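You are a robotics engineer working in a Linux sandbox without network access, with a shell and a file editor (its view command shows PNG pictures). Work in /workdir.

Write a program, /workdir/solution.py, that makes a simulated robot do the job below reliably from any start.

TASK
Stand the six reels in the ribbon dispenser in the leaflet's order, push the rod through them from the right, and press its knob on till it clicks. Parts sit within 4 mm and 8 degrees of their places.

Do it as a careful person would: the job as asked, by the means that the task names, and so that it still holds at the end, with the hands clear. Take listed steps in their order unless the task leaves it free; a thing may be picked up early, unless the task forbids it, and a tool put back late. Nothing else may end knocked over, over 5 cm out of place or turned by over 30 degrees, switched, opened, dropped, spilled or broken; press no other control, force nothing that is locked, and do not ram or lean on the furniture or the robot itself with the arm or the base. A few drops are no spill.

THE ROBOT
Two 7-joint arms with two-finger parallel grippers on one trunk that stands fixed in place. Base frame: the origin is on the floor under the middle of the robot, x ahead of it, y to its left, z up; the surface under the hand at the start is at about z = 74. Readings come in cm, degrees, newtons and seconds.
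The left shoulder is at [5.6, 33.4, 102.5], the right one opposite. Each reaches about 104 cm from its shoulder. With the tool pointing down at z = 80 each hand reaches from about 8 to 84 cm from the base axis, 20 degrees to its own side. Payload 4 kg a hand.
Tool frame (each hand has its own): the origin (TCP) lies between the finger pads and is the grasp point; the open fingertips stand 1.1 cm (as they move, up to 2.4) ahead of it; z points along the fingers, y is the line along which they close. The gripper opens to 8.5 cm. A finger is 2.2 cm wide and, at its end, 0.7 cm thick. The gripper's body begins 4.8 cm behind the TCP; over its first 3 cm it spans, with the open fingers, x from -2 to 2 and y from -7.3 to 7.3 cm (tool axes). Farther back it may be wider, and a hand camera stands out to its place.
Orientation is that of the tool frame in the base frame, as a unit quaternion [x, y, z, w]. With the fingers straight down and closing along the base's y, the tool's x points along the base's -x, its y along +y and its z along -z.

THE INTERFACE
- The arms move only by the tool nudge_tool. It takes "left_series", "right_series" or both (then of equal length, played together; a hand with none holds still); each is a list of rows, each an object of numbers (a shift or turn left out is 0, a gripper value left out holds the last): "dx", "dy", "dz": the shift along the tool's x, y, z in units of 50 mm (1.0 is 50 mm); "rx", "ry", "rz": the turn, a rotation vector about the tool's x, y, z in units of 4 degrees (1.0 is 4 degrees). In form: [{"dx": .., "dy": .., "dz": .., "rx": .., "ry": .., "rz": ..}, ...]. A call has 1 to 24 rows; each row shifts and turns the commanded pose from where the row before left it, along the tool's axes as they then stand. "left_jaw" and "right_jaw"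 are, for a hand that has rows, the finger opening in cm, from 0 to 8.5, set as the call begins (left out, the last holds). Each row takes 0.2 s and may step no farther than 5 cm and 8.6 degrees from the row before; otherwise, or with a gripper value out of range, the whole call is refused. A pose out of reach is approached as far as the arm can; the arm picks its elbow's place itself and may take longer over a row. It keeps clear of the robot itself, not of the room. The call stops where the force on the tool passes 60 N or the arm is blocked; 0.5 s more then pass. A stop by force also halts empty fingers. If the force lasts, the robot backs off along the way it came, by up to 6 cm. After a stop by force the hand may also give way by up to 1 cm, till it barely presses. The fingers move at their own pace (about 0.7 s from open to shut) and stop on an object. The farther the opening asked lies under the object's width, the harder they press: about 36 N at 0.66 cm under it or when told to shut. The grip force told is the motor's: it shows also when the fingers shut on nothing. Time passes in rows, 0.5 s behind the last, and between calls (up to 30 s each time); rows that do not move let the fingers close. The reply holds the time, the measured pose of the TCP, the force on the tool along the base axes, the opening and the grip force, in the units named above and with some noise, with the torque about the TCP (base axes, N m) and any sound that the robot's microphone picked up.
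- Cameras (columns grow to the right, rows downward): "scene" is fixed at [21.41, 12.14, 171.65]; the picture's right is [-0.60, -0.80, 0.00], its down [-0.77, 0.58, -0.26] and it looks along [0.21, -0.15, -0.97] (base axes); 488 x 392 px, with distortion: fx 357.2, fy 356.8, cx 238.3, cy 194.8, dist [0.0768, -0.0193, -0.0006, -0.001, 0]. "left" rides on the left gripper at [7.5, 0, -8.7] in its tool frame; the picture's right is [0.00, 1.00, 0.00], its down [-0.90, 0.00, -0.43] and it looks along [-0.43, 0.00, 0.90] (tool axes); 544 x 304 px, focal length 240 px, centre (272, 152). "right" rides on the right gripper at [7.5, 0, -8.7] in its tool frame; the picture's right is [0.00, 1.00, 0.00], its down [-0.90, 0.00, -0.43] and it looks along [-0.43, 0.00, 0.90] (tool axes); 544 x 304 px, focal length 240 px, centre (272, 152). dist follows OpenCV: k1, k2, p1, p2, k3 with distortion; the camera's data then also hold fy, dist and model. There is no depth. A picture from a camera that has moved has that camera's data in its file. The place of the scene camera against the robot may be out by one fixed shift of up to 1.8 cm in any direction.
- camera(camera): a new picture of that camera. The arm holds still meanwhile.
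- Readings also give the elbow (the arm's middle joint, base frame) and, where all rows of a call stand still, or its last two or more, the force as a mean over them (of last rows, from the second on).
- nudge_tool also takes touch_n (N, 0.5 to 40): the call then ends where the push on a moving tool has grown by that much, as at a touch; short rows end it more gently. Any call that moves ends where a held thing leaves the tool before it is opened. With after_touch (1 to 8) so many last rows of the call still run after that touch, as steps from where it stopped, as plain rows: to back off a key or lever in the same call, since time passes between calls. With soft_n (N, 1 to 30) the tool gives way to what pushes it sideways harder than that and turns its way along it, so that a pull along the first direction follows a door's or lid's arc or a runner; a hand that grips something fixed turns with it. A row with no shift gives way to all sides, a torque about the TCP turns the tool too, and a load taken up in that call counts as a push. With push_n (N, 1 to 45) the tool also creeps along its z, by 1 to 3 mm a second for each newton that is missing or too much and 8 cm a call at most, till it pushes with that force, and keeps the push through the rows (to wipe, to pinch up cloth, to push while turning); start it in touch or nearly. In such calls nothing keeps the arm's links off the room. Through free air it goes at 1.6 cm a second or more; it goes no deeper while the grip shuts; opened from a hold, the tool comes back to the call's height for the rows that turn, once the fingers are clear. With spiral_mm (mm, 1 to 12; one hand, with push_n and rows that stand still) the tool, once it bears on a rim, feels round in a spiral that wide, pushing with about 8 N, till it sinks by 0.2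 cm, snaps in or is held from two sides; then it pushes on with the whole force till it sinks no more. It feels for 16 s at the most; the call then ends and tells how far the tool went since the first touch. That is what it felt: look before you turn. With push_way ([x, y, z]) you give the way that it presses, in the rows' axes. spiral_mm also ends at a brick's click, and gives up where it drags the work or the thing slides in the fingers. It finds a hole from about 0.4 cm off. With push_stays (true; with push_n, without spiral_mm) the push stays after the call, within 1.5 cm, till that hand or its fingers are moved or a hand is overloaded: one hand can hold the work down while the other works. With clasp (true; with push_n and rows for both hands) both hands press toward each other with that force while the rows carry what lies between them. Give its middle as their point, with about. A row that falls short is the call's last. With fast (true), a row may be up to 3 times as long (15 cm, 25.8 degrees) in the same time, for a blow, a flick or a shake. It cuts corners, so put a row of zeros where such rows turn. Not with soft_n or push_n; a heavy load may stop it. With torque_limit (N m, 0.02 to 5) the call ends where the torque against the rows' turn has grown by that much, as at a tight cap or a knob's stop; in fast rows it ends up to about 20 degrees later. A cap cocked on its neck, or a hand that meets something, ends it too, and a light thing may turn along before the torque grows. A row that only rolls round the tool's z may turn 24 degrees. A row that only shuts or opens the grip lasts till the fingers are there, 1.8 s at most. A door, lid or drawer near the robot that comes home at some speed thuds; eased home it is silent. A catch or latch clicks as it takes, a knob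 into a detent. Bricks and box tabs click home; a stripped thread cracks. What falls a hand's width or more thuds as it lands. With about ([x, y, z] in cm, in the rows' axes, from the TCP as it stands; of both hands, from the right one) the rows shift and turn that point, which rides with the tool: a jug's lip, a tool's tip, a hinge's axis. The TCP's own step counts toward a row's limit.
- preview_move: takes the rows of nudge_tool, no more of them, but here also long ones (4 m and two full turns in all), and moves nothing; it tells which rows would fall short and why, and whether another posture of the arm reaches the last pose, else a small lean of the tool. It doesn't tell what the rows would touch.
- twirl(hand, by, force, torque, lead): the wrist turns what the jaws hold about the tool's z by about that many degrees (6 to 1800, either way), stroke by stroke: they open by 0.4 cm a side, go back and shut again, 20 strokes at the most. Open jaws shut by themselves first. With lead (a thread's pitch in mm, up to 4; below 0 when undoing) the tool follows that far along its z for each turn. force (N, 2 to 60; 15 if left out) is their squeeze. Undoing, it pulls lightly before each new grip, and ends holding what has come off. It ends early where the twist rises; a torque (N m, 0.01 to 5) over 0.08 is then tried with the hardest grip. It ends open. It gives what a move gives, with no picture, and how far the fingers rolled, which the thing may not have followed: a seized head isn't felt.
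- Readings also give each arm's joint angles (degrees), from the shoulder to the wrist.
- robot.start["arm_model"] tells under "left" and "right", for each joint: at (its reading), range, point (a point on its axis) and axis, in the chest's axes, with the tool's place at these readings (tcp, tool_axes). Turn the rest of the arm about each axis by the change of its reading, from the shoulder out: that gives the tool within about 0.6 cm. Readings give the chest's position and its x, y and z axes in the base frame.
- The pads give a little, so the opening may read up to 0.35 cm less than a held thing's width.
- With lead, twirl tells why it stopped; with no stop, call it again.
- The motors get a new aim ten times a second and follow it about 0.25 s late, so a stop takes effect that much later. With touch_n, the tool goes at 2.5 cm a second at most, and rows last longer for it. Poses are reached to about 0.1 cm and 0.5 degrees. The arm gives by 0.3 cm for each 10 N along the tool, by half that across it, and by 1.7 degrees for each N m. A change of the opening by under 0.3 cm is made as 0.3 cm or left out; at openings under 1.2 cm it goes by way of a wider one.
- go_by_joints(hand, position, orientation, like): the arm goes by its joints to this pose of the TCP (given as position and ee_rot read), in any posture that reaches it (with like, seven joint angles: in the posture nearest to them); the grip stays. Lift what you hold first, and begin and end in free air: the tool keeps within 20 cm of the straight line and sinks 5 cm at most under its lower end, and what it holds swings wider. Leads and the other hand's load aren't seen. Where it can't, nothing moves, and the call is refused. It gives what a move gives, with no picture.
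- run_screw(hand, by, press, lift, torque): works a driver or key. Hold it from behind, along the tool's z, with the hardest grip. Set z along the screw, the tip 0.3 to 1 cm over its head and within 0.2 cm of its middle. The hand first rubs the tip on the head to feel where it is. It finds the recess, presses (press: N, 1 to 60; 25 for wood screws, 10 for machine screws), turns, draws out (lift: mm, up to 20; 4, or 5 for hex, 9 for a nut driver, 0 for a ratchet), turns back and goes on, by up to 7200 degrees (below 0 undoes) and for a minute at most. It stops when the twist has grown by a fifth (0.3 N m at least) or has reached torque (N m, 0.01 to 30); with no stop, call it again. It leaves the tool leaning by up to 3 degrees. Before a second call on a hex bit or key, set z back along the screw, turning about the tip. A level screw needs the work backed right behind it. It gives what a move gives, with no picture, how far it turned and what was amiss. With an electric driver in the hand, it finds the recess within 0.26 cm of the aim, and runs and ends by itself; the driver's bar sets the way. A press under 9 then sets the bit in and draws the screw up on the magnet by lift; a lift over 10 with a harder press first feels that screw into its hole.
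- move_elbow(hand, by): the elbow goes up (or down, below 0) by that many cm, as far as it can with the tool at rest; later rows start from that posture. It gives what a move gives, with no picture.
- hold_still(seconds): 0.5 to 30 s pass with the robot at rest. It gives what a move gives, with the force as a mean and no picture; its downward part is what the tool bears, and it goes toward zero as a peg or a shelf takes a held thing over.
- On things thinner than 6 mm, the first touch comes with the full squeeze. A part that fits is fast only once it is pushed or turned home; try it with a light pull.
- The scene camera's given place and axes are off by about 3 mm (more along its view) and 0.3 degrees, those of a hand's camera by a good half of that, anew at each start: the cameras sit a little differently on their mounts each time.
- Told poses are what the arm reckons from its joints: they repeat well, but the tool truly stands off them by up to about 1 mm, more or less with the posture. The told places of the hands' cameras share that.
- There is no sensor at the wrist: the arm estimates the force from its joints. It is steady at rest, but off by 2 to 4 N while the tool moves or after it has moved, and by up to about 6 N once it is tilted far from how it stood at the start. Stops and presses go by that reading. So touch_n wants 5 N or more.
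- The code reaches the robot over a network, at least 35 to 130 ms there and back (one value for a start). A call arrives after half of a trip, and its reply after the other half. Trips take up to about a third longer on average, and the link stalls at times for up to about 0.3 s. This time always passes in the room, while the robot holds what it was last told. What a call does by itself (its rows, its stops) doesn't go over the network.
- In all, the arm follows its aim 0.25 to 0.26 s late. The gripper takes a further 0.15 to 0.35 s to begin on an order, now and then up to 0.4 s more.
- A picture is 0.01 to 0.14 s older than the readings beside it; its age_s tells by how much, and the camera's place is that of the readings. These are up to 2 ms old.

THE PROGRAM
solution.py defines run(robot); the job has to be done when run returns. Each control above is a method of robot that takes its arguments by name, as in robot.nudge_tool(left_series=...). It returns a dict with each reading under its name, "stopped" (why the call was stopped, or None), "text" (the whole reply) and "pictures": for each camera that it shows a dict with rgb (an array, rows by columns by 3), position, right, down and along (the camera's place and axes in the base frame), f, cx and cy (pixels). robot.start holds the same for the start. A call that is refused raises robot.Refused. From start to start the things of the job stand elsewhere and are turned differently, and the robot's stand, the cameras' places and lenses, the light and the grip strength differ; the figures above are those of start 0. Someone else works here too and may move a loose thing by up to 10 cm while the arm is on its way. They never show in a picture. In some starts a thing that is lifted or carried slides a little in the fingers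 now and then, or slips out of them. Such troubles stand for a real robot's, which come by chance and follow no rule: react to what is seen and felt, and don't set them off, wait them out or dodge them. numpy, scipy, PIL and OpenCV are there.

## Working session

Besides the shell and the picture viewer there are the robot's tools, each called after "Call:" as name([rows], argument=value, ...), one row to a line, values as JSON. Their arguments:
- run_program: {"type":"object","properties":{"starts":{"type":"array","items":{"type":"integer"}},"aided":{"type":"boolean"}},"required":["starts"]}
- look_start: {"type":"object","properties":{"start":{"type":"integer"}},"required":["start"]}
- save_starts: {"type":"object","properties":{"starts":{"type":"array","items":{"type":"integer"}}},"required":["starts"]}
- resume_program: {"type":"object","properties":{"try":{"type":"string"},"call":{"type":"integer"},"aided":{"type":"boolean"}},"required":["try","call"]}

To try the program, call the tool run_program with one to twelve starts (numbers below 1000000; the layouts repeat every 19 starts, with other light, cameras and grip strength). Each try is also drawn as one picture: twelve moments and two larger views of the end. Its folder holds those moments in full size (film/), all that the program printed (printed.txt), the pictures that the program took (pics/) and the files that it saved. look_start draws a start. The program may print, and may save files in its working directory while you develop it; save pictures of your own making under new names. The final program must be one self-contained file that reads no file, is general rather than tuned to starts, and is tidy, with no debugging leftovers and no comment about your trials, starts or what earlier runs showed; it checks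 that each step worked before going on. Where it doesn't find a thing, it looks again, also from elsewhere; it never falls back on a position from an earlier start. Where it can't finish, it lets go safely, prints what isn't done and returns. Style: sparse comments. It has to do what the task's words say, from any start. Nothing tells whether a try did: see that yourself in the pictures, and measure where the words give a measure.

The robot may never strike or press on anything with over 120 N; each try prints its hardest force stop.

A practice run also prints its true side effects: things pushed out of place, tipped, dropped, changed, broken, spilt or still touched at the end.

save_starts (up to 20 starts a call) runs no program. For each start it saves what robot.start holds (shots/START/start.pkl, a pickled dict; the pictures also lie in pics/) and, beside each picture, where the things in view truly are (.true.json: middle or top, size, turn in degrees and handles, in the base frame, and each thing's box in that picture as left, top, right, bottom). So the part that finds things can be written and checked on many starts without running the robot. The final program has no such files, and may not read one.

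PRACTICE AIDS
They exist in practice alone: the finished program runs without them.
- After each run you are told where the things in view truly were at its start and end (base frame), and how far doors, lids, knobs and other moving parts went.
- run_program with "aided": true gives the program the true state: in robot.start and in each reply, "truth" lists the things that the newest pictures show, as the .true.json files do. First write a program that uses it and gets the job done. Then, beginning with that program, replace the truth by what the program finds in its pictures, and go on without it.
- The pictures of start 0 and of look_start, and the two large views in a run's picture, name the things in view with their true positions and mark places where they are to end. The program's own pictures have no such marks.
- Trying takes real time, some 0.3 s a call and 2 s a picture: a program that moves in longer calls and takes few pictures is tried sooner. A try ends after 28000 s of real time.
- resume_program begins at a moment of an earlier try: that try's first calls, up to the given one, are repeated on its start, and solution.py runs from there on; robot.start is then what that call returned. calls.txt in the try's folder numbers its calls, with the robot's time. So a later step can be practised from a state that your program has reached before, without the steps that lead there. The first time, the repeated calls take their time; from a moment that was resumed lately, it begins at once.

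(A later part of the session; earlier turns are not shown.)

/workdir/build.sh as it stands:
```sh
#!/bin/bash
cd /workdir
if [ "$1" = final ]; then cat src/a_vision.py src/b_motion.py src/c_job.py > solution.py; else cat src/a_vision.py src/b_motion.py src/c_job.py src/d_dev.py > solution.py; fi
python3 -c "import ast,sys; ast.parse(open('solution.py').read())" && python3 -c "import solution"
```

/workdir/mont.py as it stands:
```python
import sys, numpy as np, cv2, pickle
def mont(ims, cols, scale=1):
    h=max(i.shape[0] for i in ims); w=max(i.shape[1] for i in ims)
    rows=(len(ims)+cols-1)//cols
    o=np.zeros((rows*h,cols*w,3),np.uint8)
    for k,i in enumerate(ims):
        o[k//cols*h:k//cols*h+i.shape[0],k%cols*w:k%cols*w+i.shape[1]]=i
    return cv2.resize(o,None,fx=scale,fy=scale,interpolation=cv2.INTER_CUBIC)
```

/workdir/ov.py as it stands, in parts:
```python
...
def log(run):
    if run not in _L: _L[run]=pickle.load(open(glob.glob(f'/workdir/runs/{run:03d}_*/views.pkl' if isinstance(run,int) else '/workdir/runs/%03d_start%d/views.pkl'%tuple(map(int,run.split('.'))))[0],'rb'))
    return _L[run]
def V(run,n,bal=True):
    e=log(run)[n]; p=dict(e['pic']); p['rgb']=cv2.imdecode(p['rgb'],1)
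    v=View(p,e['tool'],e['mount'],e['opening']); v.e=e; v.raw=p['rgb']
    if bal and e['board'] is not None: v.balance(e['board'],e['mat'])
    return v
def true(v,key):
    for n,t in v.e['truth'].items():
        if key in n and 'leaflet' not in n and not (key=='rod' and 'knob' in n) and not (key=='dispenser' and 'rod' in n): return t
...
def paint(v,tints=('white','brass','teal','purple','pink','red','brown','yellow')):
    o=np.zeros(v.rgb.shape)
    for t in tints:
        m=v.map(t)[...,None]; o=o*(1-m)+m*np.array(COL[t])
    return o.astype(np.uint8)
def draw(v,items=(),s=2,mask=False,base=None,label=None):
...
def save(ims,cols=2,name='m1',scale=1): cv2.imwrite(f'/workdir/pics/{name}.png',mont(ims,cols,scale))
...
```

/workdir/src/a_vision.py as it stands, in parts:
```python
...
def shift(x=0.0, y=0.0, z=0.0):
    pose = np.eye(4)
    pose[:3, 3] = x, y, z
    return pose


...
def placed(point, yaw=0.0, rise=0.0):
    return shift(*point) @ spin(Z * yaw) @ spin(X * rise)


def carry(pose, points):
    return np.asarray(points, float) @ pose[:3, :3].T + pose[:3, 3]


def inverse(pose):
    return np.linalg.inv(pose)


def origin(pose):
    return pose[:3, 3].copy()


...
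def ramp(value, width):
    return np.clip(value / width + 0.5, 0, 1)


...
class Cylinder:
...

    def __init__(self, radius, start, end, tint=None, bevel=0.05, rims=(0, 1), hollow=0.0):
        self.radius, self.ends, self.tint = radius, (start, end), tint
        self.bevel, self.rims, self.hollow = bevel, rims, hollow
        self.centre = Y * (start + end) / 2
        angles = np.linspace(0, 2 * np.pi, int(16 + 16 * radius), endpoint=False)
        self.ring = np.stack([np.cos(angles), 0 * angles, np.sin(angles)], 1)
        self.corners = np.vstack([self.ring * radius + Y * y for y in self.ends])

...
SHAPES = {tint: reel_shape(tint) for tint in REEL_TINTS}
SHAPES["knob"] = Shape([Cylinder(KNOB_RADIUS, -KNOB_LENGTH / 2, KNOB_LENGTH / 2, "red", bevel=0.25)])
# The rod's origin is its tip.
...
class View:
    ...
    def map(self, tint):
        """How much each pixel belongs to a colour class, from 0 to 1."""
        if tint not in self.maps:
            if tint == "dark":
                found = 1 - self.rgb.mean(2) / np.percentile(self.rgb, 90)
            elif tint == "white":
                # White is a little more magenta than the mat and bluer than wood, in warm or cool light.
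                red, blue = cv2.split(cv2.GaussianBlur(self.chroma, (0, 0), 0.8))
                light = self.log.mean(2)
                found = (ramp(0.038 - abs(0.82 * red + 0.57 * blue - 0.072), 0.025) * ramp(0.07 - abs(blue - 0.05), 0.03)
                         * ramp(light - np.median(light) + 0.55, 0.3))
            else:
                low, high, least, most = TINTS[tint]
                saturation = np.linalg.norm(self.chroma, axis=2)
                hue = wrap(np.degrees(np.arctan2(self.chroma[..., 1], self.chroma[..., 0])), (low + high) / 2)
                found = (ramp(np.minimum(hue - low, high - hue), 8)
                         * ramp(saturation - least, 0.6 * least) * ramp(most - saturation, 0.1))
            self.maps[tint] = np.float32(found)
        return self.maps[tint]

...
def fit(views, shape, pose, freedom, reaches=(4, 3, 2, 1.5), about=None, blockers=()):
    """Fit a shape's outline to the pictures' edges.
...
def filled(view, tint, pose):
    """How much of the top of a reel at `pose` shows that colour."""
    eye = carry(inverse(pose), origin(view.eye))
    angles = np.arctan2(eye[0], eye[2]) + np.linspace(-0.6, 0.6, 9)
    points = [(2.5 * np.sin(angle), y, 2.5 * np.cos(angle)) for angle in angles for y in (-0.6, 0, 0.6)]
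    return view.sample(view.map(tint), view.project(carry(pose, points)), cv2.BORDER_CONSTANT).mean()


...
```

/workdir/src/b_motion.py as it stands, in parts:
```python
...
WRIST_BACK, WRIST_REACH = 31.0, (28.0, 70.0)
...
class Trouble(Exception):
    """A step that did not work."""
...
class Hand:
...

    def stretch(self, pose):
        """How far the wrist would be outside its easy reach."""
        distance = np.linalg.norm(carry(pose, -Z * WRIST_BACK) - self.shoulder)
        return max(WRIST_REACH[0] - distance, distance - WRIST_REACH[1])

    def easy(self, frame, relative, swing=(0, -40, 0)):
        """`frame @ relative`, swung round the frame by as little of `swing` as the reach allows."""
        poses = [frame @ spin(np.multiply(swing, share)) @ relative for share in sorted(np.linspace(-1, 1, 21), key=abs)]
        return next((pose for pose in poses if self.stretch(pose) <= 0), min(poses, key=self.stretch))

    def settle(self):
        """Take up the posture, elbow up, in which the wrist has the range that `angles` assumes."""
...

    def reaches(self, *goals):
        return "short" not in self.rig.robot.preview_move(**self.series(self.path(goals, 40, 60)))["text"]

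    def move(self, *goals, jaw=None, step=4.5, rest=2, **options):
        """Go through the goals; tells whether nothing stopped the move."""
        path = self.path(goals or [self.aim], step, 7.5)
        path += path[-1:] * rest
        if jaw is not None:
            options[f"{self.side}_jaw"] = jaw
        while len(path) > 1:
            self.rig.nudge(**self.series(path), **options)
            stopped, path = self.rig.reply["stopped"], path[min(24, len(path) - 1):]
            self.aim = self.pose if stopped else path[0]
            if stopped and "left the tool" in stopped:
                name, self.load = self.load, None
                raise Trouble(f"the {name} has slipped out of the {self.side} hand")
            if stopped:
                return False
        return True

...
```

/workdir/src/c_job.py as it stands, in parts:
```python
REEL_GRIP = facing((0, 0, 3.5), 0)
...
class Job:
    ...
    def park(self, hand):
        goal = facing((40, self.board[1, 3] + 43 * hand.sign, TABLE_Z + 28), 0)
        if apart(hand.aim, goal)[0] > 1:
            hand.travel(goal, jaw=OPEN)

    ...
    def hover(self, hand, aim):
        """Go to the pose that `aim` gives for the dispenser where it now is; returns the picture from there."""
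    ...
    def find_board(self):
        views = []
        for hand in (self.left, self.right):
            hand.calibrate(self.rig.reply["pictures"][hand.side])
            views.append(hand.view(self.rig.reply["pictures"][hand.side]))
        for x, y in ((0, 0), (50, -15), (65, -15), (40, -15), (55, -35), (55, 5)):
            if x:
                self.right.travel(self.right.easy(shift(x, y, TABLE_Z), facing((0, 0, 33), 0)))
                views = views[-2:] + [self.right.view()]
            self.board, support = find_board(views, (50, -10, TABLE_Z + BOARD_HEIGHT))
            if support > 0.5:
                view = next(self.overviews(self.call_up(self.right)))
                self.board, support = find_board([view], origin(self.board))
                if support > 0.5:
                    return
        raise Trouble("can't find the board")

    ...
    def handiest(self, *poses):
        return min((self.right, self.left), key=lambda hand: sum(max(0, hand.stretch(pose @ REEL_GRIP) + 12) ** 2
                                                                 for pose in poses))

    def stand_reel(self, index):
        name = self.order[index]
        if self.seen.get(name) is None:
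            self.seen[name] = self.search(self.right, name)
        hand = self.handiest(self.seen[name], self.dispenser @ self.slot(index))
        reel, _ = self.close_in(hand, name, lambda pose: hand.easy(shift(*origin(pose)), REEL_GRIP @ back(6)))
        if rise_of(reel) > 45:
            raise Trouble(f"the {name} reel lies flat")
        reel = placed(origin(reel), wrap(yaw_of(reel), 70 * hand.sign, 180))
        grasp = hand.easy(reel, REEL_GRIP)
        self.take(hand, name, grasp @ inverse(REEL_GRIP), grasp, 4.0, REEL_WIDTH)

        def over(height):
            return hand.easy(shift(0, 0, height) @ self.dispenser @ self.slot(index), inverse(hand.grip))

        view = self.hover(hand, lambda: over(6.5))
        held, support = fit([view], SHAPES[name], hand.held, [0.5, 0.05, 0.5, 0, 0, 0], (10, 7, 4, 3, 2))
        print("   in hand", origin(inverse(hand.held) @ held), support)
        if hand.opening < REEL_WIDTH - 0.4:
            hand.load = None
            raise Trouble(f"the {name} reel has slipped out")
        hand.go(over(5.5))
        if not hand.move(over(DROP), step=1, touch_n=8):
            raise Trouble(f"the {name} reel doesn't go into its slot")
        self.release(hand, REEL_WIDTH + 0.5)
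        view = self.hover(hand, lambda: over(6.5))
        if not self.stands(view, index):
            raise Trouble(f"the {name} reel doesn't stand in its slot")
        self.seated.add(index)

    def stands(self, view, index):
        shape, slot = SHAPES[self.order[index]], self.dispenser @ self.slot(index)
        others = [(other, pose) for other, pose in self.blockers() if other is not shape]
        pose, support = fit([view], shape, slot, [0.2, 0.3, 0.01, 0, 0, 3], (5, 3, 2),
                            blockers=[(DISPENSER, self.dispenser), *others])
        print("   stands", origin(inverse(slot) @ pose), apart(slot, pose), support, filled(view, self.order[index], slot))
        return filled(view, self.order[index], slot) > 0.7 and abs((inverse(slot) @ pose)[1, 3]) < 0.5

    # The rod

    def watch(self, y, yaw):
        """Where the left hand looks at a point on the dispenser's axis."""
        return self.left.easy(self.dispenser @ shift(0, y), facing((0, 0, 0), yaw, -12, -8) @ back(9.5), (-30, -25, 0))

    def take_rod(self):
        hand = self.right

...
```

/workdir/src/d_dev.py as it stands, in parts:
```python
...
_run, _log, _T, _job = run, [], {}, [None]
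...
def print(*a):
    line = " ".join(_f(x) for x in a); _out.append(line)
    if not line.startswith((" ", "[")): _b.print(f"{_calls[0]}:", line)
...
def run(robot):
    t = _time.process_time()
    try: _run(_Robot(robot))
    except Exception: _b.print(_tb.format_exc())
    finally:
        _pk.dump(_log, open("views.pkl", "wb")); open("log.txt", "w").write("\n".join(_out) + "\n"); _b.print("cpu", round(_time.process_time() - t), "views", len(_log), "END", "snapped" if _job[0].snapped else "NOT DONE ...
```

```bash
cd /workdir && ls runs/014_start2 runs/014_start2/film | head -30 | tr '\n' ' '; python3 - <<'E'
s=open('src/b_motion.py').read()
s=s.replace('''    def stretch(self, pose):
        """How far the wrist would be outside its easy reach."""
        distance = np.linalg.norm(carry(pose, -Z * WRIST_BACK) - self.shoulder)
        return max(WRIST_REACH[0] - distance, distance - WRIST_REACH[1])
''','''    def span(self, pose):
        return np.linalg.norm(carry(pose, -Z * WRIST_BACK) - self.shoulder)

    def stretch(self, pose):
        """How far the wrist would be outside its easy reach."""
        return max(WRIST_REACH[0] - self.span(pose), self.span(pose) - WRIST_REACH[1])
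''')
a=s.index('    def reaches'); b=s.index('    def move(')
s=s[:a]+s[b:]
open('src/b_motion.py','w').write(s)
s=open('src/c_job.py').read()
s=s.replace("TABLE_Z + 28), 0)","TABLE_Z + 28), 90 * hand.sign)")
s=s.replace('''            views.append(hand.view(self.rig.reply["pictures"][hand.side]))
''','''            views.append(hand.view(self.rig.reply["pictures"][hand.side]))
        for hand in (self.left, self.right):
            hand.settle()
''')
s=s.replace("max(0, hand.stretch(pose @ REEL_GRIP) + 12) ** 2","max(0, hand.span(pose @ REEL_GRIP) - 58) ** 2")
a=s.index('        view = self.hover(hand, lambda: over(6.5))\n        if not self.stands'); b=s.index('    # The rod')
s=s[:a]+'''        if not self.stands(hand, name, index):
            raise Trouble(f"the {name} reel doesn't stand in its slot")
        self.seated.add(index)

    def stands(self, hand, name, index):
        """Whether a reel stands in a slot. It is viewed aslant, so that an empty slot shows wood."""
        view = self.hover(hand, lambda: hand.easy(self.dispenser @ self.slot(index), shift(0, 5, 6.5) @ REEL_GRIP))
        slot = self.dispenser @ self.slot(index)
        print("   stands", name, index, [round(float(filled(view, name, self.dispenser @ self.slot(k))), 1) for k in range(6)])
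        return filled(view, name, slot) > 0.65

'''+s[b:]
open('src/c_job.py','w').write(s)
s=open('src/d_dev.py').read()
s=s.replace('''    finally:
''','''    finally:
        if "truth" in robot.start:
            for t in robot.camera(camera="scene")["truth"]: _T[t["name"]] = t
            d = _T["ribbon dispenser"]; D = inverse(placed((*d["centre"][:2], 78.5), d["yaw"] + 90))
            got = np.array([carry(D, t["centre"]) for k in (*(c + " " for c in ("white", "teal", "yellow", "pink", "brown", "purple")), "dispenser rod", "rod knob") for n, t in _T.items() if n.startswith(k)])
            want = np.outer([8.5, 5.1, 1.7, -1.7, -5.1, -8.5, -1.2, 12.8], Y)
            _b.print("GOOD" if got.shape == want.shape and abs(got - want).max() < 0.5 else "BAD", "knob-rod", round(np.linalg.norm(got[-1] - got[-2]), 2), end=" ")
''')
open('src/d_dev.py','w').write(s)
E
./build.sh
```

```text
runs/014_start2: calls.txt film film.png pics printed.txt solution.py views.pkl  runs/014_start2/film: 00_0s.png 01_28s.png 02_48s.png 03_70s.png 04_90s.png 05_115s.png 06_137s.png 07_172s.png 08_202s.png 09_256s.png 10_304s.png 11_370s.png 
```

Call:
run_program(starts=[7,8,9,10,11,12,13,14], aided=true)

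```text
start 7: the program crashed; ended at 314 s after 189 calls; force stops 0; side effects: none; picture: runs/017_start7/film.png
truly, at the start (base frame, cm): ribbon dispenser middle [75.5, -11.7, 77.3], turned -99.0 degrees; white tulle reel middle [56.6, -37.2, 77.3], turned 1.0 degrees; teal tulle reel middle [56.2, 7.6, 77.3], turned 1.0 degrees; yellow satin reel middle [56.7, -42.4, 77.3], turned 1.0 degrees; pink lace reel middle [56.3, -2.8, 77.3], turned 1.0 degrees; brown velvet reel middle [56.6, -32.0, 77.3], turned 1.0 degrees; purple satin reel middle [56.3, 2.4, 77.3], turned 1.0 degrees; dispenser rod middle [64.3, -21.7, 76.6], turned -179.0 degrees; rod knob middle [64.0, 2.7, 76.2], turned 160.0 degrees; reel project board middle [65.8, -17.3, 75.3], turned -89.0 degrees
truly, at the end (base frame, cm): ribbon dispenser middle [72.3, -14.3, 77.3], turned -89.0 degrees; white tulle reel middle [72.1, -5.8, 78.4], turned -179.0 degrees; teal tulle reel middle [72.2, -9.1, 78.5], turned -180.0 degrees; yellow satin reel middle [72.2, -12.7, 78.4], turned -179.0 degrees; pink lace reel middle [72.5, -16.0, 78.5], turned 1.0 degrees; brown velvet reel middle [72.2, -19.3, 78.5], turned -179.0 degrees; purple satin reel middle [72.5, -22.8, 78.5], turned 1.0 degrees; dispenser rod middle [72.4, -15.4, 78.4], turned -179.0 degrees; rod knob middle [72.2, -1.4, 78.4], turned -179.0 degrees
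GOOD knob-rod 14.0 Traceback (most recent call last):
  File "<frozen runpy>", line 203, in _run_module_as_main
  File "<frozen runpy>", line 88, in _run_code
  File "solution.py", line 1196, in run
    _pk.dump(_log, open("views.pkl", "wb")); open("log.txt", "w").write("\n".join(_out) + "\n"); _b.print("cpu", round(_time.process_time() - t), "views", len(_log), "END", "snapped" if _job[0].snapped else "NOT DONE")
                                                                                                                       ~~~~~~~~~~~~~~~~~~~~~^~~
TypeError: unsupported operand type(s) for -: 'float' and 'dict'

start 8: the program crashed; ended at 336 s after 178 calls; force stops 0; side effects: none; picture: runs/017_start8/film.png
truly, at the start (base frame, cm): ribbon dispenser middle [56.1, 0.0, 77.3], turned 83.0 degrees; white tulle reel middle [40.1, -30.7, 77.3], turned 3.0 degrees; teal tulle reel middle [38.0, 14.1, 77.3], turned 3.0 degrees; yellow satin reel middle [40.3, -35.9, 77.3], turned 3.0 degrees; pink lace reel middle [38.5, 3.7, 77.3], turned 3.0 degrees; brown velvet reel middle [39.9, -25.5, 77.3], turned 3.0 degrees; purple satin reel middle [38.3, 8.9, 77.3], turned 3.0 degrees; dispenser rod middle [47.2, -14.9, 76.6], turned -177.0 degrees; rod knob middle [46.0, 9.5, 76.2], turned 162.0 degrees; reel project board middle [48.5, -10.4, 75.3], turned -87.0 degrees; dispenser leaflet middle [77.7, -0.4, 87.3], turned -94.0 degrees
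truly, at the end (base frame, cm): ribbon dispenser middle [56.1, 0.0, 77.3], turned -87.0 degrees; white tulle reel middle [55.8, 8.5, 78.5], turned 3.0 degrees; teal tulle reel middle [56.0, 5.0, 78.5], turned 3.0 degrees; yellow satin reel middle [56.1, 1.7, 78.5], turned 3.0 degrees; pink lace reel middle [56.3, -1.7, 78.5], turned 3.0 degrees; brown velvet reel middle [56.3, -5.2, 78.5], turned -177.0 degrees; purple satin reel middle [56.6, -8.5, 78.5], turned 3.0 degrees; dispenser rod middle [56.1, -1.2, 78.4], turned -177.0 degrees; rod knob middle [55.4, 12.8, 78.4], turned -177.0 degrees
GOOD knob-rod 14.02 Traceback (most recent call last):
  File "<frozen runpy>", line 203, in _run_module_as_main
  File "<frozen runpy>", line 88, in _run_code
  File "solution.py", line 1196, in run
    _pk.dump(_log, open("views.pkl", "wb")); open("log.txt", "w").write("\n".join(_out) + "\n"); _b.print("cpu", round(_time.process_time() - t), "views", len(_log), "END", "snapped" if _job[0].snapped else "NOT DONE")
                                                                                                                       ~~~~~~~~~~~~~~~~~~~~~^~~
TypeError: unsupported operand type(s) for -: 'float' and 'dict'

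start 9: the program crashed; ended at 142 s after 89 calls; force stops 0; side effects: none; picture: runs/017_start9/film.png
truly, at the start (base frame, cm): ribbon dispenser middle [63.7, -5.4, 77.3], turned -89.0 degrees; white tulle reel middle [42.4, -35.5, 77.3], turned -3.0 degrees; teal tulle reel middle [44.8, 9.3, 77.3], turned -3.0 degrees; yellow satin reel middle [42.2, -40.7, 77.3], turned -3.0 degrees; pink lace reel middle [44.2, -1.1, 77.3], turned -3.0 degrees; brown velvet reel middle [42.7, -30.3, 77.3], turned -3.0 degrees; purple satin reel middle [44.5, 4.1, 77.3], turned -3.0 degrees; dispenser rod middle [51.0, -20.5, 76.6], turned 177.0 degrees; rod knob middle [52.2, 3.9, 76.2], turned 157.0 degrees; reel project board middle [52.8, -16.2, 75.3], turned -93.0 degrees
truly, at the end (base frame, cm): ribbon dispenser middle [63.7, -5.4, 77.3], turned -89.0 degrees; white tulle reel middle [63.6, 3.1, 78.5], turned 0.0 degrees; teal tulle reel middle [44.8, 9.3, 77.3], turned -3.0 degrees; yellow satin reel middle [42.2, -40.7, 77.3], turned -3.0 degrees; pink lace reel middle [44.2, -1.1, 77.3], turned -3.0 degrees; brown velvet reel middle [42.7, -30.3, 77.3], turned -3.0 degrees; purple satin reel middle [44.5, 4.1, 77.3], turned -3.0 degrees; dispenser rod middle [51.0, -20.5, 76.6], turned 177.0 degrees; rod knob middle [52.2, 3.9, 76.2], turned 157.0 degrees; dispenser leaflet middle [84.1, -14.8, 87.3], turned -94.0 degrees; reel project board middle [52.8, -16.2, 75.3], turned -93.0 degrees
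24: Trouble: the white reel doesn't stand in its slot
70: Trouble: can't find the white
86: Trouble: can't find the white
BAD knob-rod 24.43 Traceback (most recent call last):
  File "<frozen runpy>", line 203, in _run_module_as_main
  File "<frozen runpy>", line 88, in _run_code
  File "solution.py", line 1196, in run
    _pk.dump(_log, open("views.pkl", "wb")); open("log.txt", "w").write("\n".join(_out) + "\n"); _b.print("cpu", round(_time.process_time() - t), "views", len(_log), "END", "snapped" if _job[0].snapped else "NOT DONE")
                                                                                                                       ~~~~~~~~~~~~~~~~~~~~~^~~
TypeError: unsupported operand type(s) for -: 'float' and 'dict'

start 10: the program crashed; ended at 346 s after 185 calls; force stops 0; side effects: none; picture: runs/017_start10/film.png
truly, at the start (base frame, cm): ribbon dispenser middle [54.3, 1.4, 77.3], turned 86.0 degrees; white tulle reel middle [34.6, -31.2, 77.3], turned 2.0 degrees; teal tulle reel middle [32.6, 13.5, 77.3], turned 2.0 degrees; yellow satin reel middle [34.8, -36.4, 77.3], turned 2.0 degrees; pink lace reel middle [33.1, 3.2, 77.3], turned 2.0 degrees; brown velvet reel middle [34.4, -26.0, 77.3], turned 2.0 degrees; purple satin reel middle [32.9, 8.4, 77.3], turned 2.0 degrees; dispenser rod middle [41.7, -15.5, 76.6], turned -178.0 degrees; rod knob middle [40.6, 8.9, 76.2], turned 162.0 degrees; reel project board middle [43.1, -11.0, 75.3], turned -88.0 degrees; dispenser leaflet middle [75.4, -1.4, 87.3], turned -92.0 degrees
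truly, at the end (base frame, cm): ribbon dispenser middle [53.0, 0.2, 77.3], turned -88.0 degrees; white tulle reel middle [52.5, 8.6, 78.5], turned 2.0 degrees; teal tulle reel middle [52.9, 5.3, 78.5], turned 2.0 degrees; yellow satin reel middle [52.8, 1.9, 78.5], turned -178.0 degrees; pink lace reel middle [53.2, -1.5, 78.4], turned 2.0 degrees; brown velvet reel middle [53.2, -4.8, 78.5], turned 2.0 degrees; purple satin reel middle [53.3, -8.3, 78.5], turned 2.0 degrees; dispenser rod middle [53.1, -1.0, 78.4], turned -178.0 degrees; rod knob middle [52.5, 13.0, 78.4], turned -178.0 degrees
GOOD knob-rod 14.01 Traceback (most recent call last):
  File "<frozen runpy>", line 203, in _run_module_as_main
  File "<frozen runpy>", line 88, in _run_code
  File "solution.py", line 1196, in run
    _pk.dump(_log, open("views.pkl", "wb")); open("log.txt", "w").write("\n".join(_out) + "\n"); _b.print("cpu", round(_time.process_time() - t), "views", len(_log), "END", "snapped" if _job[0].snapped else "NOT DONE")
                                                                                                                       ~~~~~~~~~~~~~~~~~~~~~^~~
TypeError: unsupported operand type(s) for -: 'float' and 'dict'

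start 11: the program crashed; ended at 287 s after 171 calls; force stops 0; side effects: none; picture: runs/017_start11/film.png
truly, at the start (base frame, cm): ribbon dispenser middle [46.5, -12.5, 77.3], turned -89.0 degrees; white tulle reel middle [28.3, -36.0, 77.3], turned 1.0 degrees; teal tulle reel middle [27.9, 8.8, 77.3], turned 1.0 degrees; yellow satin reel middle [28.4, -41.2, 77.3], turned 1.0 degrees; pink lace reel middle [28.0, -1.6, 77.3], turned 1.0 degrees; brown velvet reel middle [28.3, -30.8, 77.3], turned 1.0 degrees; purple satin reel middle [27.9, 3.6, 77.3], turned 1.0 degrees; dispenser rod middle [36.0, -20.5, 76.6], turned -179.0 degrees; rod knob middle [35.6, 3.9, 76.2], turned 160.0 degrees; reel project board middle [37.5, -16.1, 75.3], turned -89.0 degrees; dispenser leaflet middle [66.9, -16.3, 87.3], turned -98.0 degrees
truly, at the end (base frame, cm): ribbon dispenser middle [46.5, -12.7, 77.3], turned -89.0 degrees; white tulle reel middle [46.2, -4.1, 78.4], turned -179.0 degrees; teal tulle reel middle [46.5, -7.6, 78.5], turned 1.0 degrees; yellow satin reel middle [46.3, -11.0, 78.4], turned -179.0 degrees; pink lace reel middle [46.6, -14.4, 78.5], turned 1.0 degrees; brown velvet reel middle [46.5, -17.8, 78.5], turned -179.0 degrees; purple satin reel middle [46.8, -21.1, 78.4], turned 1.0 degrees; dispenser rod middle [46.5, -13.8, 78.4], turned -179.0 degrees; rod knob middle [46.3, 0.2, 78.4], turned -179.0 degrees
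GOOD knob-rod 14.0 Traceback (most recent call last):
  File "<frozen runpy>", line 203, in _run_module_as_main
  File "<frozen runpy>", line 88, in _run_code
  File "solution.py", line 1196, in run
    _pk.dump(_log, open("views.pkl", "wb")); open("log.txt", "w").write("\n".join(_out) + "\n"); _b.print("cpu", round(_time.process_time() - t), "views", len(_log), "END", "snapped" if _job[0].snapped else "NOT DONE")
                                                                                                                       ~~~~~~~~~~~~~~~~~~~~~^~~
TypeError: unsupported operand type(s) for -: 'float' and 'dict'

start 12: the program crashed; ended at 311 s after 190 calls; force stops 0; side effects: none; picture: runs/017_start12/film.png
truly, at the start (base frame, cm): ribbon dispenser middle [57.1, -9.7, 77.3], turned -91.0 degrees; white tulle reel middle [38.1, -32.5, 77.3], turned -1.0 degrees; teal tulle reel middle [39.3, 12.3, 77.3], turned -1.0 degrees; yellow satin reel middle [38.0, -37.7, 77.3], turned -1.0 degrees; pink lace reel middle [39.0, 1.9, 77.3], turned -1.0 degrees; brown velvet reel middle [38.3, -27.3, 77.3], turned -1.0 degrees; purple satin reel middle [39.1, 7.1, 77.3], turned -1.0 degrees; dispenser rod middle [46.3, -17.3, 76.6], turned 179.0 degrees; rod knob middle [46.8, 7.1, 76.2], turned 158.0 degrees; reel project board middle [48.0, -12.9, 75.3], turned -91.0 degrees; dispenser leaflet middle [81.0, -7.4, 87.3], turned -107.0 degrees
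truly, at the end (base frame, cm): ribbon dispenser middle [57.1, -9.7, 77.3], turned -91.0 degrees; white tulle reel middle [57.4, -1.3, 78.4], turned -1.0 degrees; teal tulle reel middle [57.3, -4.6, 78.5], turned -1.0 degrees; yellow satin reel middle [57.3, -8.0, 78.4], turned -1.0 degrees; pink lace reel middle [57.2, -11.4, 78.4], turned -1.0 degrees; brown velvet reel middle [56.9, -14.8, 78.5], turned 179.0 degrees; purple satin reel middle [57.1, -18.1, 78.4], turned -1.0 degrees; dispenser rod middle [57.1, -10.8, 78.4], turned 179.0 degrees; rod knob middle [57.3, 3.2, 78.4], turned 179.0 degrees
GOOD knob-rod 14.0 Traceback (most recent call last):
  File "<frozen runpy>", line 203, in _run_module_as_main
  File "<frozen runpy>", line 88, in _run_code
  File "solution.py", line 1196, in run
    _pk.dump(_log, open("views.pkl", "wb")); open("log.txt", "w").write("\n".join(_out) + "\n"); _b.print("cpu", round(_time.process_time() - t), "views", len(_log), "END", "snapped" if _job[0].snapped else "NOT DONE")
                                                                                                                       ~~~~~~~~~~~~~~~~~~~~~^~~
TypeError: unsupported operand type(s) for -: 'float' and 'dict'

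start 13: the program crashed; ended at 357 s after 202 calls; force stops 0; side effects: none; picture: runs/017_start13/film.png
truly, at the start (base frame, cm): ribbon dispenser middle [47.1, -2.2, 77.3], turned -79.0 degrees; white tulle reel middle [27.1, -27.3, 77.3], turned -3.0 degrees; teal tulle reel middle [29.5, 17.4, 77.3], turned -3.0 degrees; yellow satin reel middle [26.9, -32.5, 77.3], turned -3.0 degrees; pink lace reel middle [28.9, 7.0, 77.3], turned -3.0 degrees; brown velvet reel middle [27.4, -22.1, 77.3], turned -3.0 degrees; purple satin reel middle [29.2, 12.2, 77.3], turned -3.0 degrees; dispenser rod middle [35.7, -12.4, 76.6], turned 177.0 degrees; rod knob middle [36.9, 12.1, 76.2], turned 157.0 degrees; reel project board middle [37.5, -8.0, 75.3], turned -93.0 degrees; dispenser leaflet middle [66.3, 2.8, 87.3], turned -92.0 degrees
truly, at the end (base frame, cm): ribbon dispenser middle [47.3, -2.6, 77.3], turned -93.0 degrees; white tulle reel middle [47.7, 6.0, 78.5], turned 178.0 degrees; teal tulle reel middle [47.6, 2.5, 78.5], turned -3.0 degrees; yellow satin reel middle [47.2, -0.9, 78.5], turned 177.0 degrees; pink lace reel middle [47.3, -4.3, 78.5], turned -3.0 degrees; brown velvet reel middle [47.2, -7.7, 78.5], turned -3.0 degrees; purple satin reel middle [47.0, -11.0, 78.5], turned -3.0 degrees; dispenser rod middle [47.2, -3.7, 78.4], turned 177.0 degrees; rod knob middle [47.8, 10.3, 78.4], turned 177.0 degrees
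81: Trouble: the brown reel doesn't go into its slot
GOOD knob-rod 14.01 Traceback (most recent call last):
  File "<frozen runpy>", line 203, in _run_module_as_main
  File "<frozen runpy>", line 88, in _run_code
  File "solution.py", line 1196, in run
    _pk.dump(_log, open("views.pkl", "wb")); open("log.txt", "w").write("\n".join(_out) + "\n"); _b.print("cpu", round(_time.process_time() - t), "views", len(_log), "END", "snapped" if _job[0].snapped else "NOT DONE")
                                                                                                                       ~~~~~~~~~~~~~~~~~~~~~^~~
TypeError: unsupported operand type(s) for -: 'float' and 'dict'

start 14: the program crashed; ended at 306 s after 178 calls; force stops 0; side effects: none; picture: runs/017_start14/film.png
truly, at the start (base frame, cm): ribbon dispenser middle [56.0, -11.2, 77.3], turned -90.0 degrees; white tulle reel middle [37.7, -34.5, 77.3], turned 0.0 degrees; teal tulle reel middle [37.6, 10.3, 77.3], turned 0.0 degrees; yellow satin reel middle [37.8, -39.7, 77.3], turned 0.0 degrees; pink lace reel middle [37.6, -0.1, 77.3], turned 0.0 degrees; brown velvet reel middle [37.7, -29.3, 77.3], turned 0.0 degrees; purple satin reel middle [37.6, 5.1, 77.3], turned 0.0 degrees; dispenser rod middle [45.5, -19.1, 76.6], turned -180.0 degrees; rod knob middle [45.3, 5.4, 76.2], turned 160.0 degrees; reel project board middle [47.0, -14.7, 75.3], turned -90.0 degrees; dispenser leaflet middle [79.1, -8.7, 87.3], turned -95.0 degrees
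truly, at the end (base frame, cm): ribbon dispenser middle [56.0, -11.2, 77.3], turned -90.0 degrees; white tulle reel middle [56.1, -2.8, 78.4], turned 0.0 degrees; teal tulle reel middle [56.1, -6.1, 78.5], turned 0.0 degrees; yellow satin reel middle [56.1, -9.6, 78.5], turned 0.0 degrees; pink lace reel middle [56.2, -12.9, 78.4], turned 0.0 degrees; brown velvet reel middle [55.9, -16.3, 78.5], turned 0.0 degrees; purple satin reel middle [56.2, -19.7, 78.4], turned 0.0 degrees; dispenser rod middle [56.0, -12.4, 78.4], turned -180.0 degrees; rod knob middle [55.9, 1.6, 78.4], turned -180.0 degrees
GOOD knob-rod 14.0 Traceback (most recent call last):
  File "<frozen runpy>", line 203, in _run_module_as_main
  File "<frozen runpy>", line 88, in _run_code
  File "solution.py", line 1196, in run
    _pk.dump(_log, open("views.pkl", "wb")); open("log.txt", "w").write("\n".join(_out) + "\n"); _b.print("cpu", round(_time.process_time() - t), "views", len(_log), "END", "snapped" if _job[0].snapped else "NOT DONE")
                                                                                                                       ~~~~~~~~~~~~~~~~~~~~~^~~
TypeError: unsupported operand type(s) for -: 'float' and 'dict'
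```

```bash
cd /workdir && sed -i 's/    t = _time.process_time()/    t0 = _time.process_time()/; s/_time.process_time() - t)/_time.process_time() - t0)/' src/d_dev.py; grep -h "stands white" runs/017*/log.txt; grep -n "!" runs/017*/log.txt | grep -v snap | cut -c1-250; grep -n -B6 -A3 "doesn't go" runs/017_start13/log.txt | cut -c1-180; grep -h "in hand" runs/017_start13/log.txt; cat > t10.py <<'E'
from ov import *
ims=[]
for run,n in (('17.9',8),('17.9',7)):
    v=V(run,n); ims+= [draw(v,s=1.5,label=n),draw(v,s=1.5,base=paint(v))]
for n in (19,20,21,22): ims.append(draw(V('17.13',n),s=1.5,label=n))
save(ims,2)
E
python3 t10.py
```

```text
   stands white 0 (1.00, 0.00, 0.00, 0.00, 0.00, 0.00)
   stands white 0 (1.00, 0.00, 0.00, 0.00, 0.00, 0.00)
   stands white 0 (1.00, 0.00, 0.00, 0.00, 0.00, 0.00)
   stands white 0 (1.00, 0.10, 0.10, 0.00, 0.00, 0.00)
   stands white 0 (1.00, 0.00, 0.00, 0.00, 0.00, 0.00)
   stands white 0 (1.00, 0.00, 0.00, 0.00, 0.00, 0.00)
   stands white 0 (1.00, 0.00, 0.00, 0.00, 0.00, 0.00)
   stands white 0 (0.50, 0.00, 0.00, 0.00, 0.00, 0.00)
runs/017_start10/log.txt:18:      !18 ["stopped in row 6 (right hand): the force on the tool changed by as much as was asked; the commanded pose now lies on the row's line, as far along as the tool got"]
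runs/017_start13/log.txt:52:      !81 ["stopped in row 6 (right hand): the force on the tool changed by as much as was asked; the commanded pose now lies on the row's line, as far along as the tool got"]
runs/017_start13/log.txt:55:      !84 ["stopped in row 3 (right hand): the force on the tool changed by as much as was asked; the commanded pose now lies on the row's line, as far along as the tool got"]
runs/017_start8/log.txt:18:      !18 ["stopped in row 7 (right hand): the force on the tool changed by as much as was asked; the commanded pose now lies on the row's line, as far along as the tool got"]
47-[72] stand_reel 4
48-   spot v19 brown [ 27.22 -22.17  77.25] yaw -2.2 rise 0.0 TRUE [27.4, -22.1, 77.3] -3.0 90
49-[74] take right brown
50-   follow_dispenser (v20) ([47.18 -2.39 78.45] yaw -3.2 rise 0.0, 0.73) TRUE [47.2, -2.4, 77.3] -93.0 0
51-   in hand [ 0.14  0.06 -0.88] 0.70
52-      !81 ["stopped in row 6 (right hand): the force on the tool changed by as much as was asked; the commanded pose now lies on the row's line, as far along as the tool got"]
53:Trouble: the brown reel doesn't go into its slot
54-[81] let_go
55-      !84 ["stopped in row 3 (right hand): the force on the tool changed by as much as was asked; the commanded pose now lies on the row's line, as far along as the tool got"]
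56-[87] search_dispenser right
   in hand [-0.26  0.03 -0.14] 0.49
   in hand [-0.04  0.05 -0.03] 0.83
   in hand [ 0.22 -0.05 -0.59] 0.60
   in hand [-0.32 -0.02  0.49] 0.65
   in hand [ 0.14  0.06 -0.88] 0.70
   in hand [ 0.21 -0.03 -0.4 ] 0.56
   in hand [-0.15  0.01  0.32] 0.74
   knob in hand [ 0. -0.  0.] 0.00
   knob in hand [ 0.  0. -0.] 0.00
```

View /workdir/pics/m1.png

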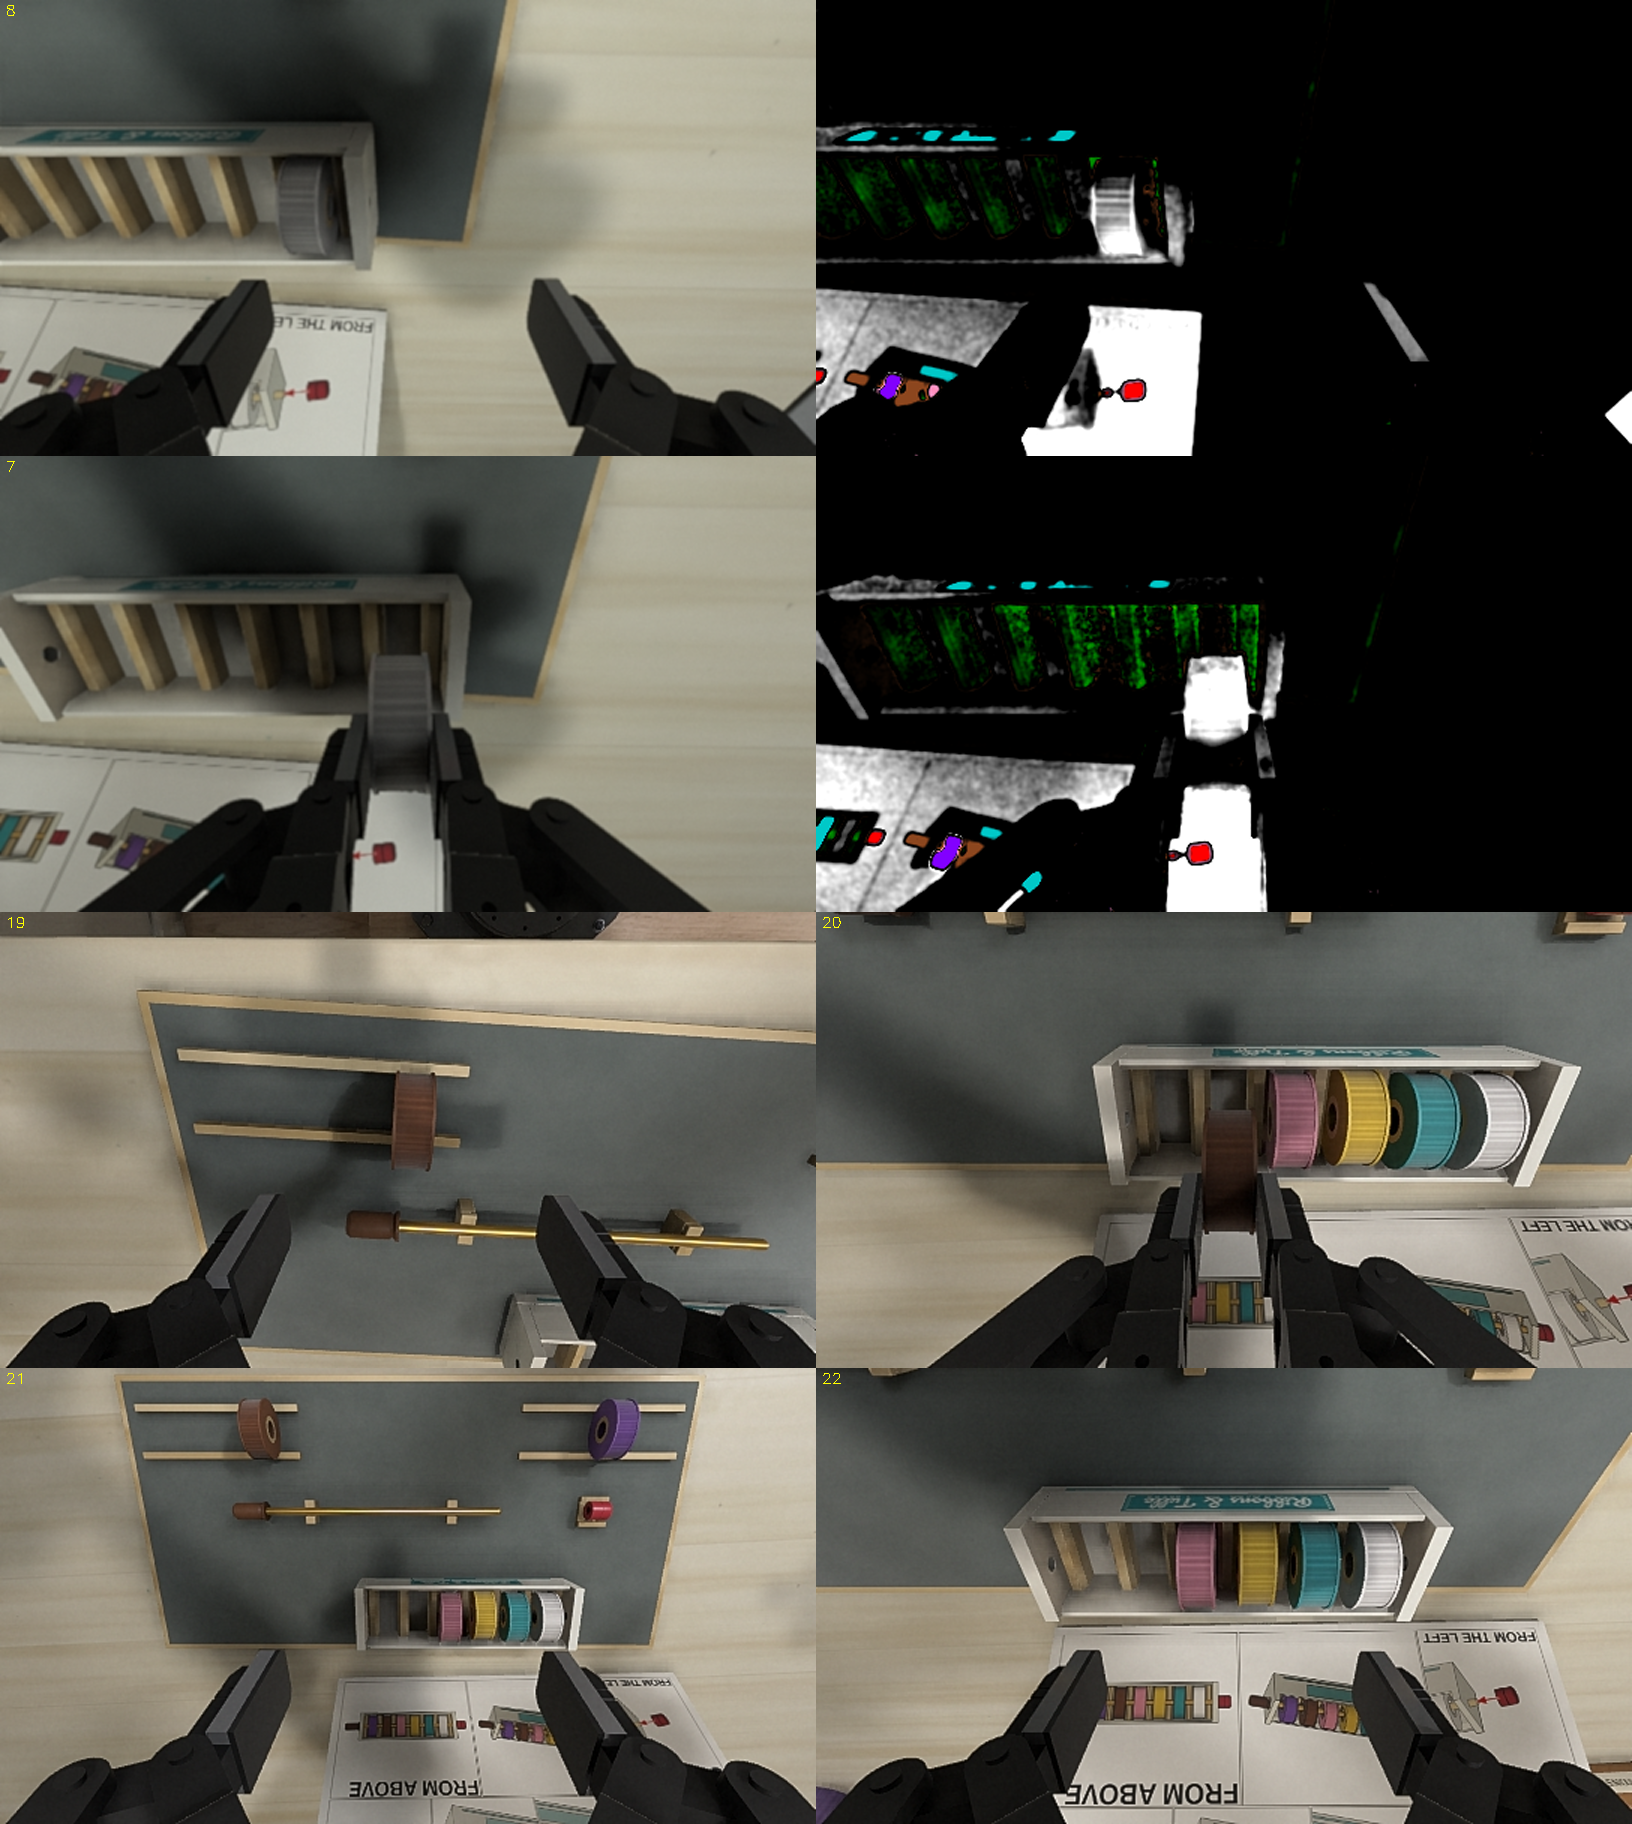

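```bash
cd /workdir && cat > slides.py <<'E'
from ov import *
import re
for d in sorted(sum((glob.glob(f'runs/{int(a):03d}_*') for a in sys.argv[1:]),[])):
    run='%d.%s'%(int(d[5:8]),d.split('start')[1]); out=[]; last={}
    for n,e in enumerate(log(run)):
        for side,(name,pose) in e['held'].items():
            class v: pass
            v.e=e; t=true(v,name if name!='dispenser' else 'ribbon')
            if not t or (side!=e['side'] and name!='rod'): continue
            c=carry(pose,-Y*14*(name=='rod')); err=np.array(t['centre'])-c
            if np.linalg.norm(err)>0.45 and np.linalg.norm(err-last.get(name,0))>.3: out.append(f"v{n} {name} {err} {t['yaw']} {t['tilt']}")
            last[name]=err
    print(run,'; '.join(out))
E
python3 slides.py 13 14 17
```

```text
13.0 
14.1 
14.2 
14.3 v20 brown [ 0.12 -0.07 -0.61] 29.0 92
14.4 
14.5 
14.6 
17.10 v17 pink [-0.05  0.04 -0.5 ] 12.0 91; v27 rod [-0.02  0.47  0.06] -177.0 90
17.11 
17.12 
17.13 v8 white [ 0.08 -0.1  -0.49] 167.0 92; v20 brown [ 0.25  0.06 -1.16] -173.0 89
17.14 
17.7 
17.8 
17.9 
```

```bash
cd /workdir && python3 - <<'E'
s=open('src/a_vision.py').read()
s=s.replace("ramp(light - np.median(light) + 0.55, 0.3)","ramp(light - np.median(light) + 1.0, 0.3)")
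s=s.replace("hollow=0.0):","hollow=0.0, spacing=0.3):")
s=s.replace("np.linspace(0, 2 * np.pi, int(16 + 16 * radius), endpoint=False)","np.linspace(0, 2 * np.pi, int(16 + 5 * radius / spacing), endpoint=False)")
s=s.replace('"red", bevel=0.25)])','"red", bevel=0.25, spacing=0.1)])')
open('src/a_vision.py','w').write(s)
E
cat > t11.py <<'E'
from ov import *
ims=[]
for run in ['13.0','14.2','14.3','14.4','14.6']+['17.%d'%k for k in (7,8,10,11,12,13,14)]:
    ns=[n for n,e in enumerate(log(run)) if e['held'].get('left',[0])[0]=='knob']
    a,b=V(run,ns[0]),V(run,ns[1]); h=a.e['held']['left'][1]; g=inverse(a.tool)@h
    p,s=fit([a],SHAPES['knob'],h,[.01,.5,.01,0,0,0],(8,6,4,3,2)); g2=inverse(a.tool)@p
    q,s2=fit([b],SHAPES['knob'],b.tool@g2,[.01,.01,.5,0,0,0],(12,8,6,4,3,2))
    print(run,origin(inverse(h)@p),round(s,2),origin(inverse(b.tool@g2)@q),round(s2,2),'true-est',true(b,'knob')['centre']-origin(q),true(b,'knob')['tilt'])
    if len(ims)<12: ims+=[draw(v,[(SHAPES['knob'],P)],s=3,mask=True)[480:900,690:940] for v,P in ((a,p),(b,q))]
save(ims,6)
E
python3 t11.py
```

```text
13.0 [ 0. -0.  0.] 0.0 [0. 0. 0.] 0.0 true-est [ 0.1  -0.04  0.12] 90
14.2 [-0. -0.  0.] 0.0 [0. 0. 0.] 0.0 true-est [ 0.02 -0.17 -0.02] 92
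14.3 [ 0.  0. -0.] 0.0 [0. 0. 0.] 0.0 true-est [ 0.01  0.05 -0.09] 92
14.4 [0. 0. 0.] 0.0 [0. 0. 0.] 0.0 true-est [-0.   -0.02  0.07] 92
14.6 [ 0.  0. -0.] 0.0 [0. 0. 0.] 0.0 true-est [-0.03  0.04  0.07] 91
17.7 [-0.  0.  0.] 0.0 [0. 0. 0.] 0.0 true-est [ 0.    0.05 -0.03] 89
17.8 [-0. -0.  0.] 0.0 [0. 0. 0.] 0.0 true-est [ 0.   -0.02 -0.  ] 91
17.10 [0. 0. 0.] 0.0 [0. 0. 0.] 0.0 true-est [ 0.07  0.04 -0.03] 91
17.11 [ 0. -0.  0.] 0.0 [ 0. -0.  0.] 0.0 true-est [-0.01  0.03  0.11] 91
17.12 [ 0. -0.  0.] 0.0 [ 0. -0.  0.] 0.0 true-est [0.05 0.02 0.02] 89
17.13 [ 0. -0.  0.] 0.0 [ 0.  0. -0.] 0.0 true-est [ 0.01 -0.2   0.09] 93
17.14 [0. 0. 0.] 0.0 [-0.  0. -0.] 0.0 true-est [-0.06  0.01 -0.03] 91
```

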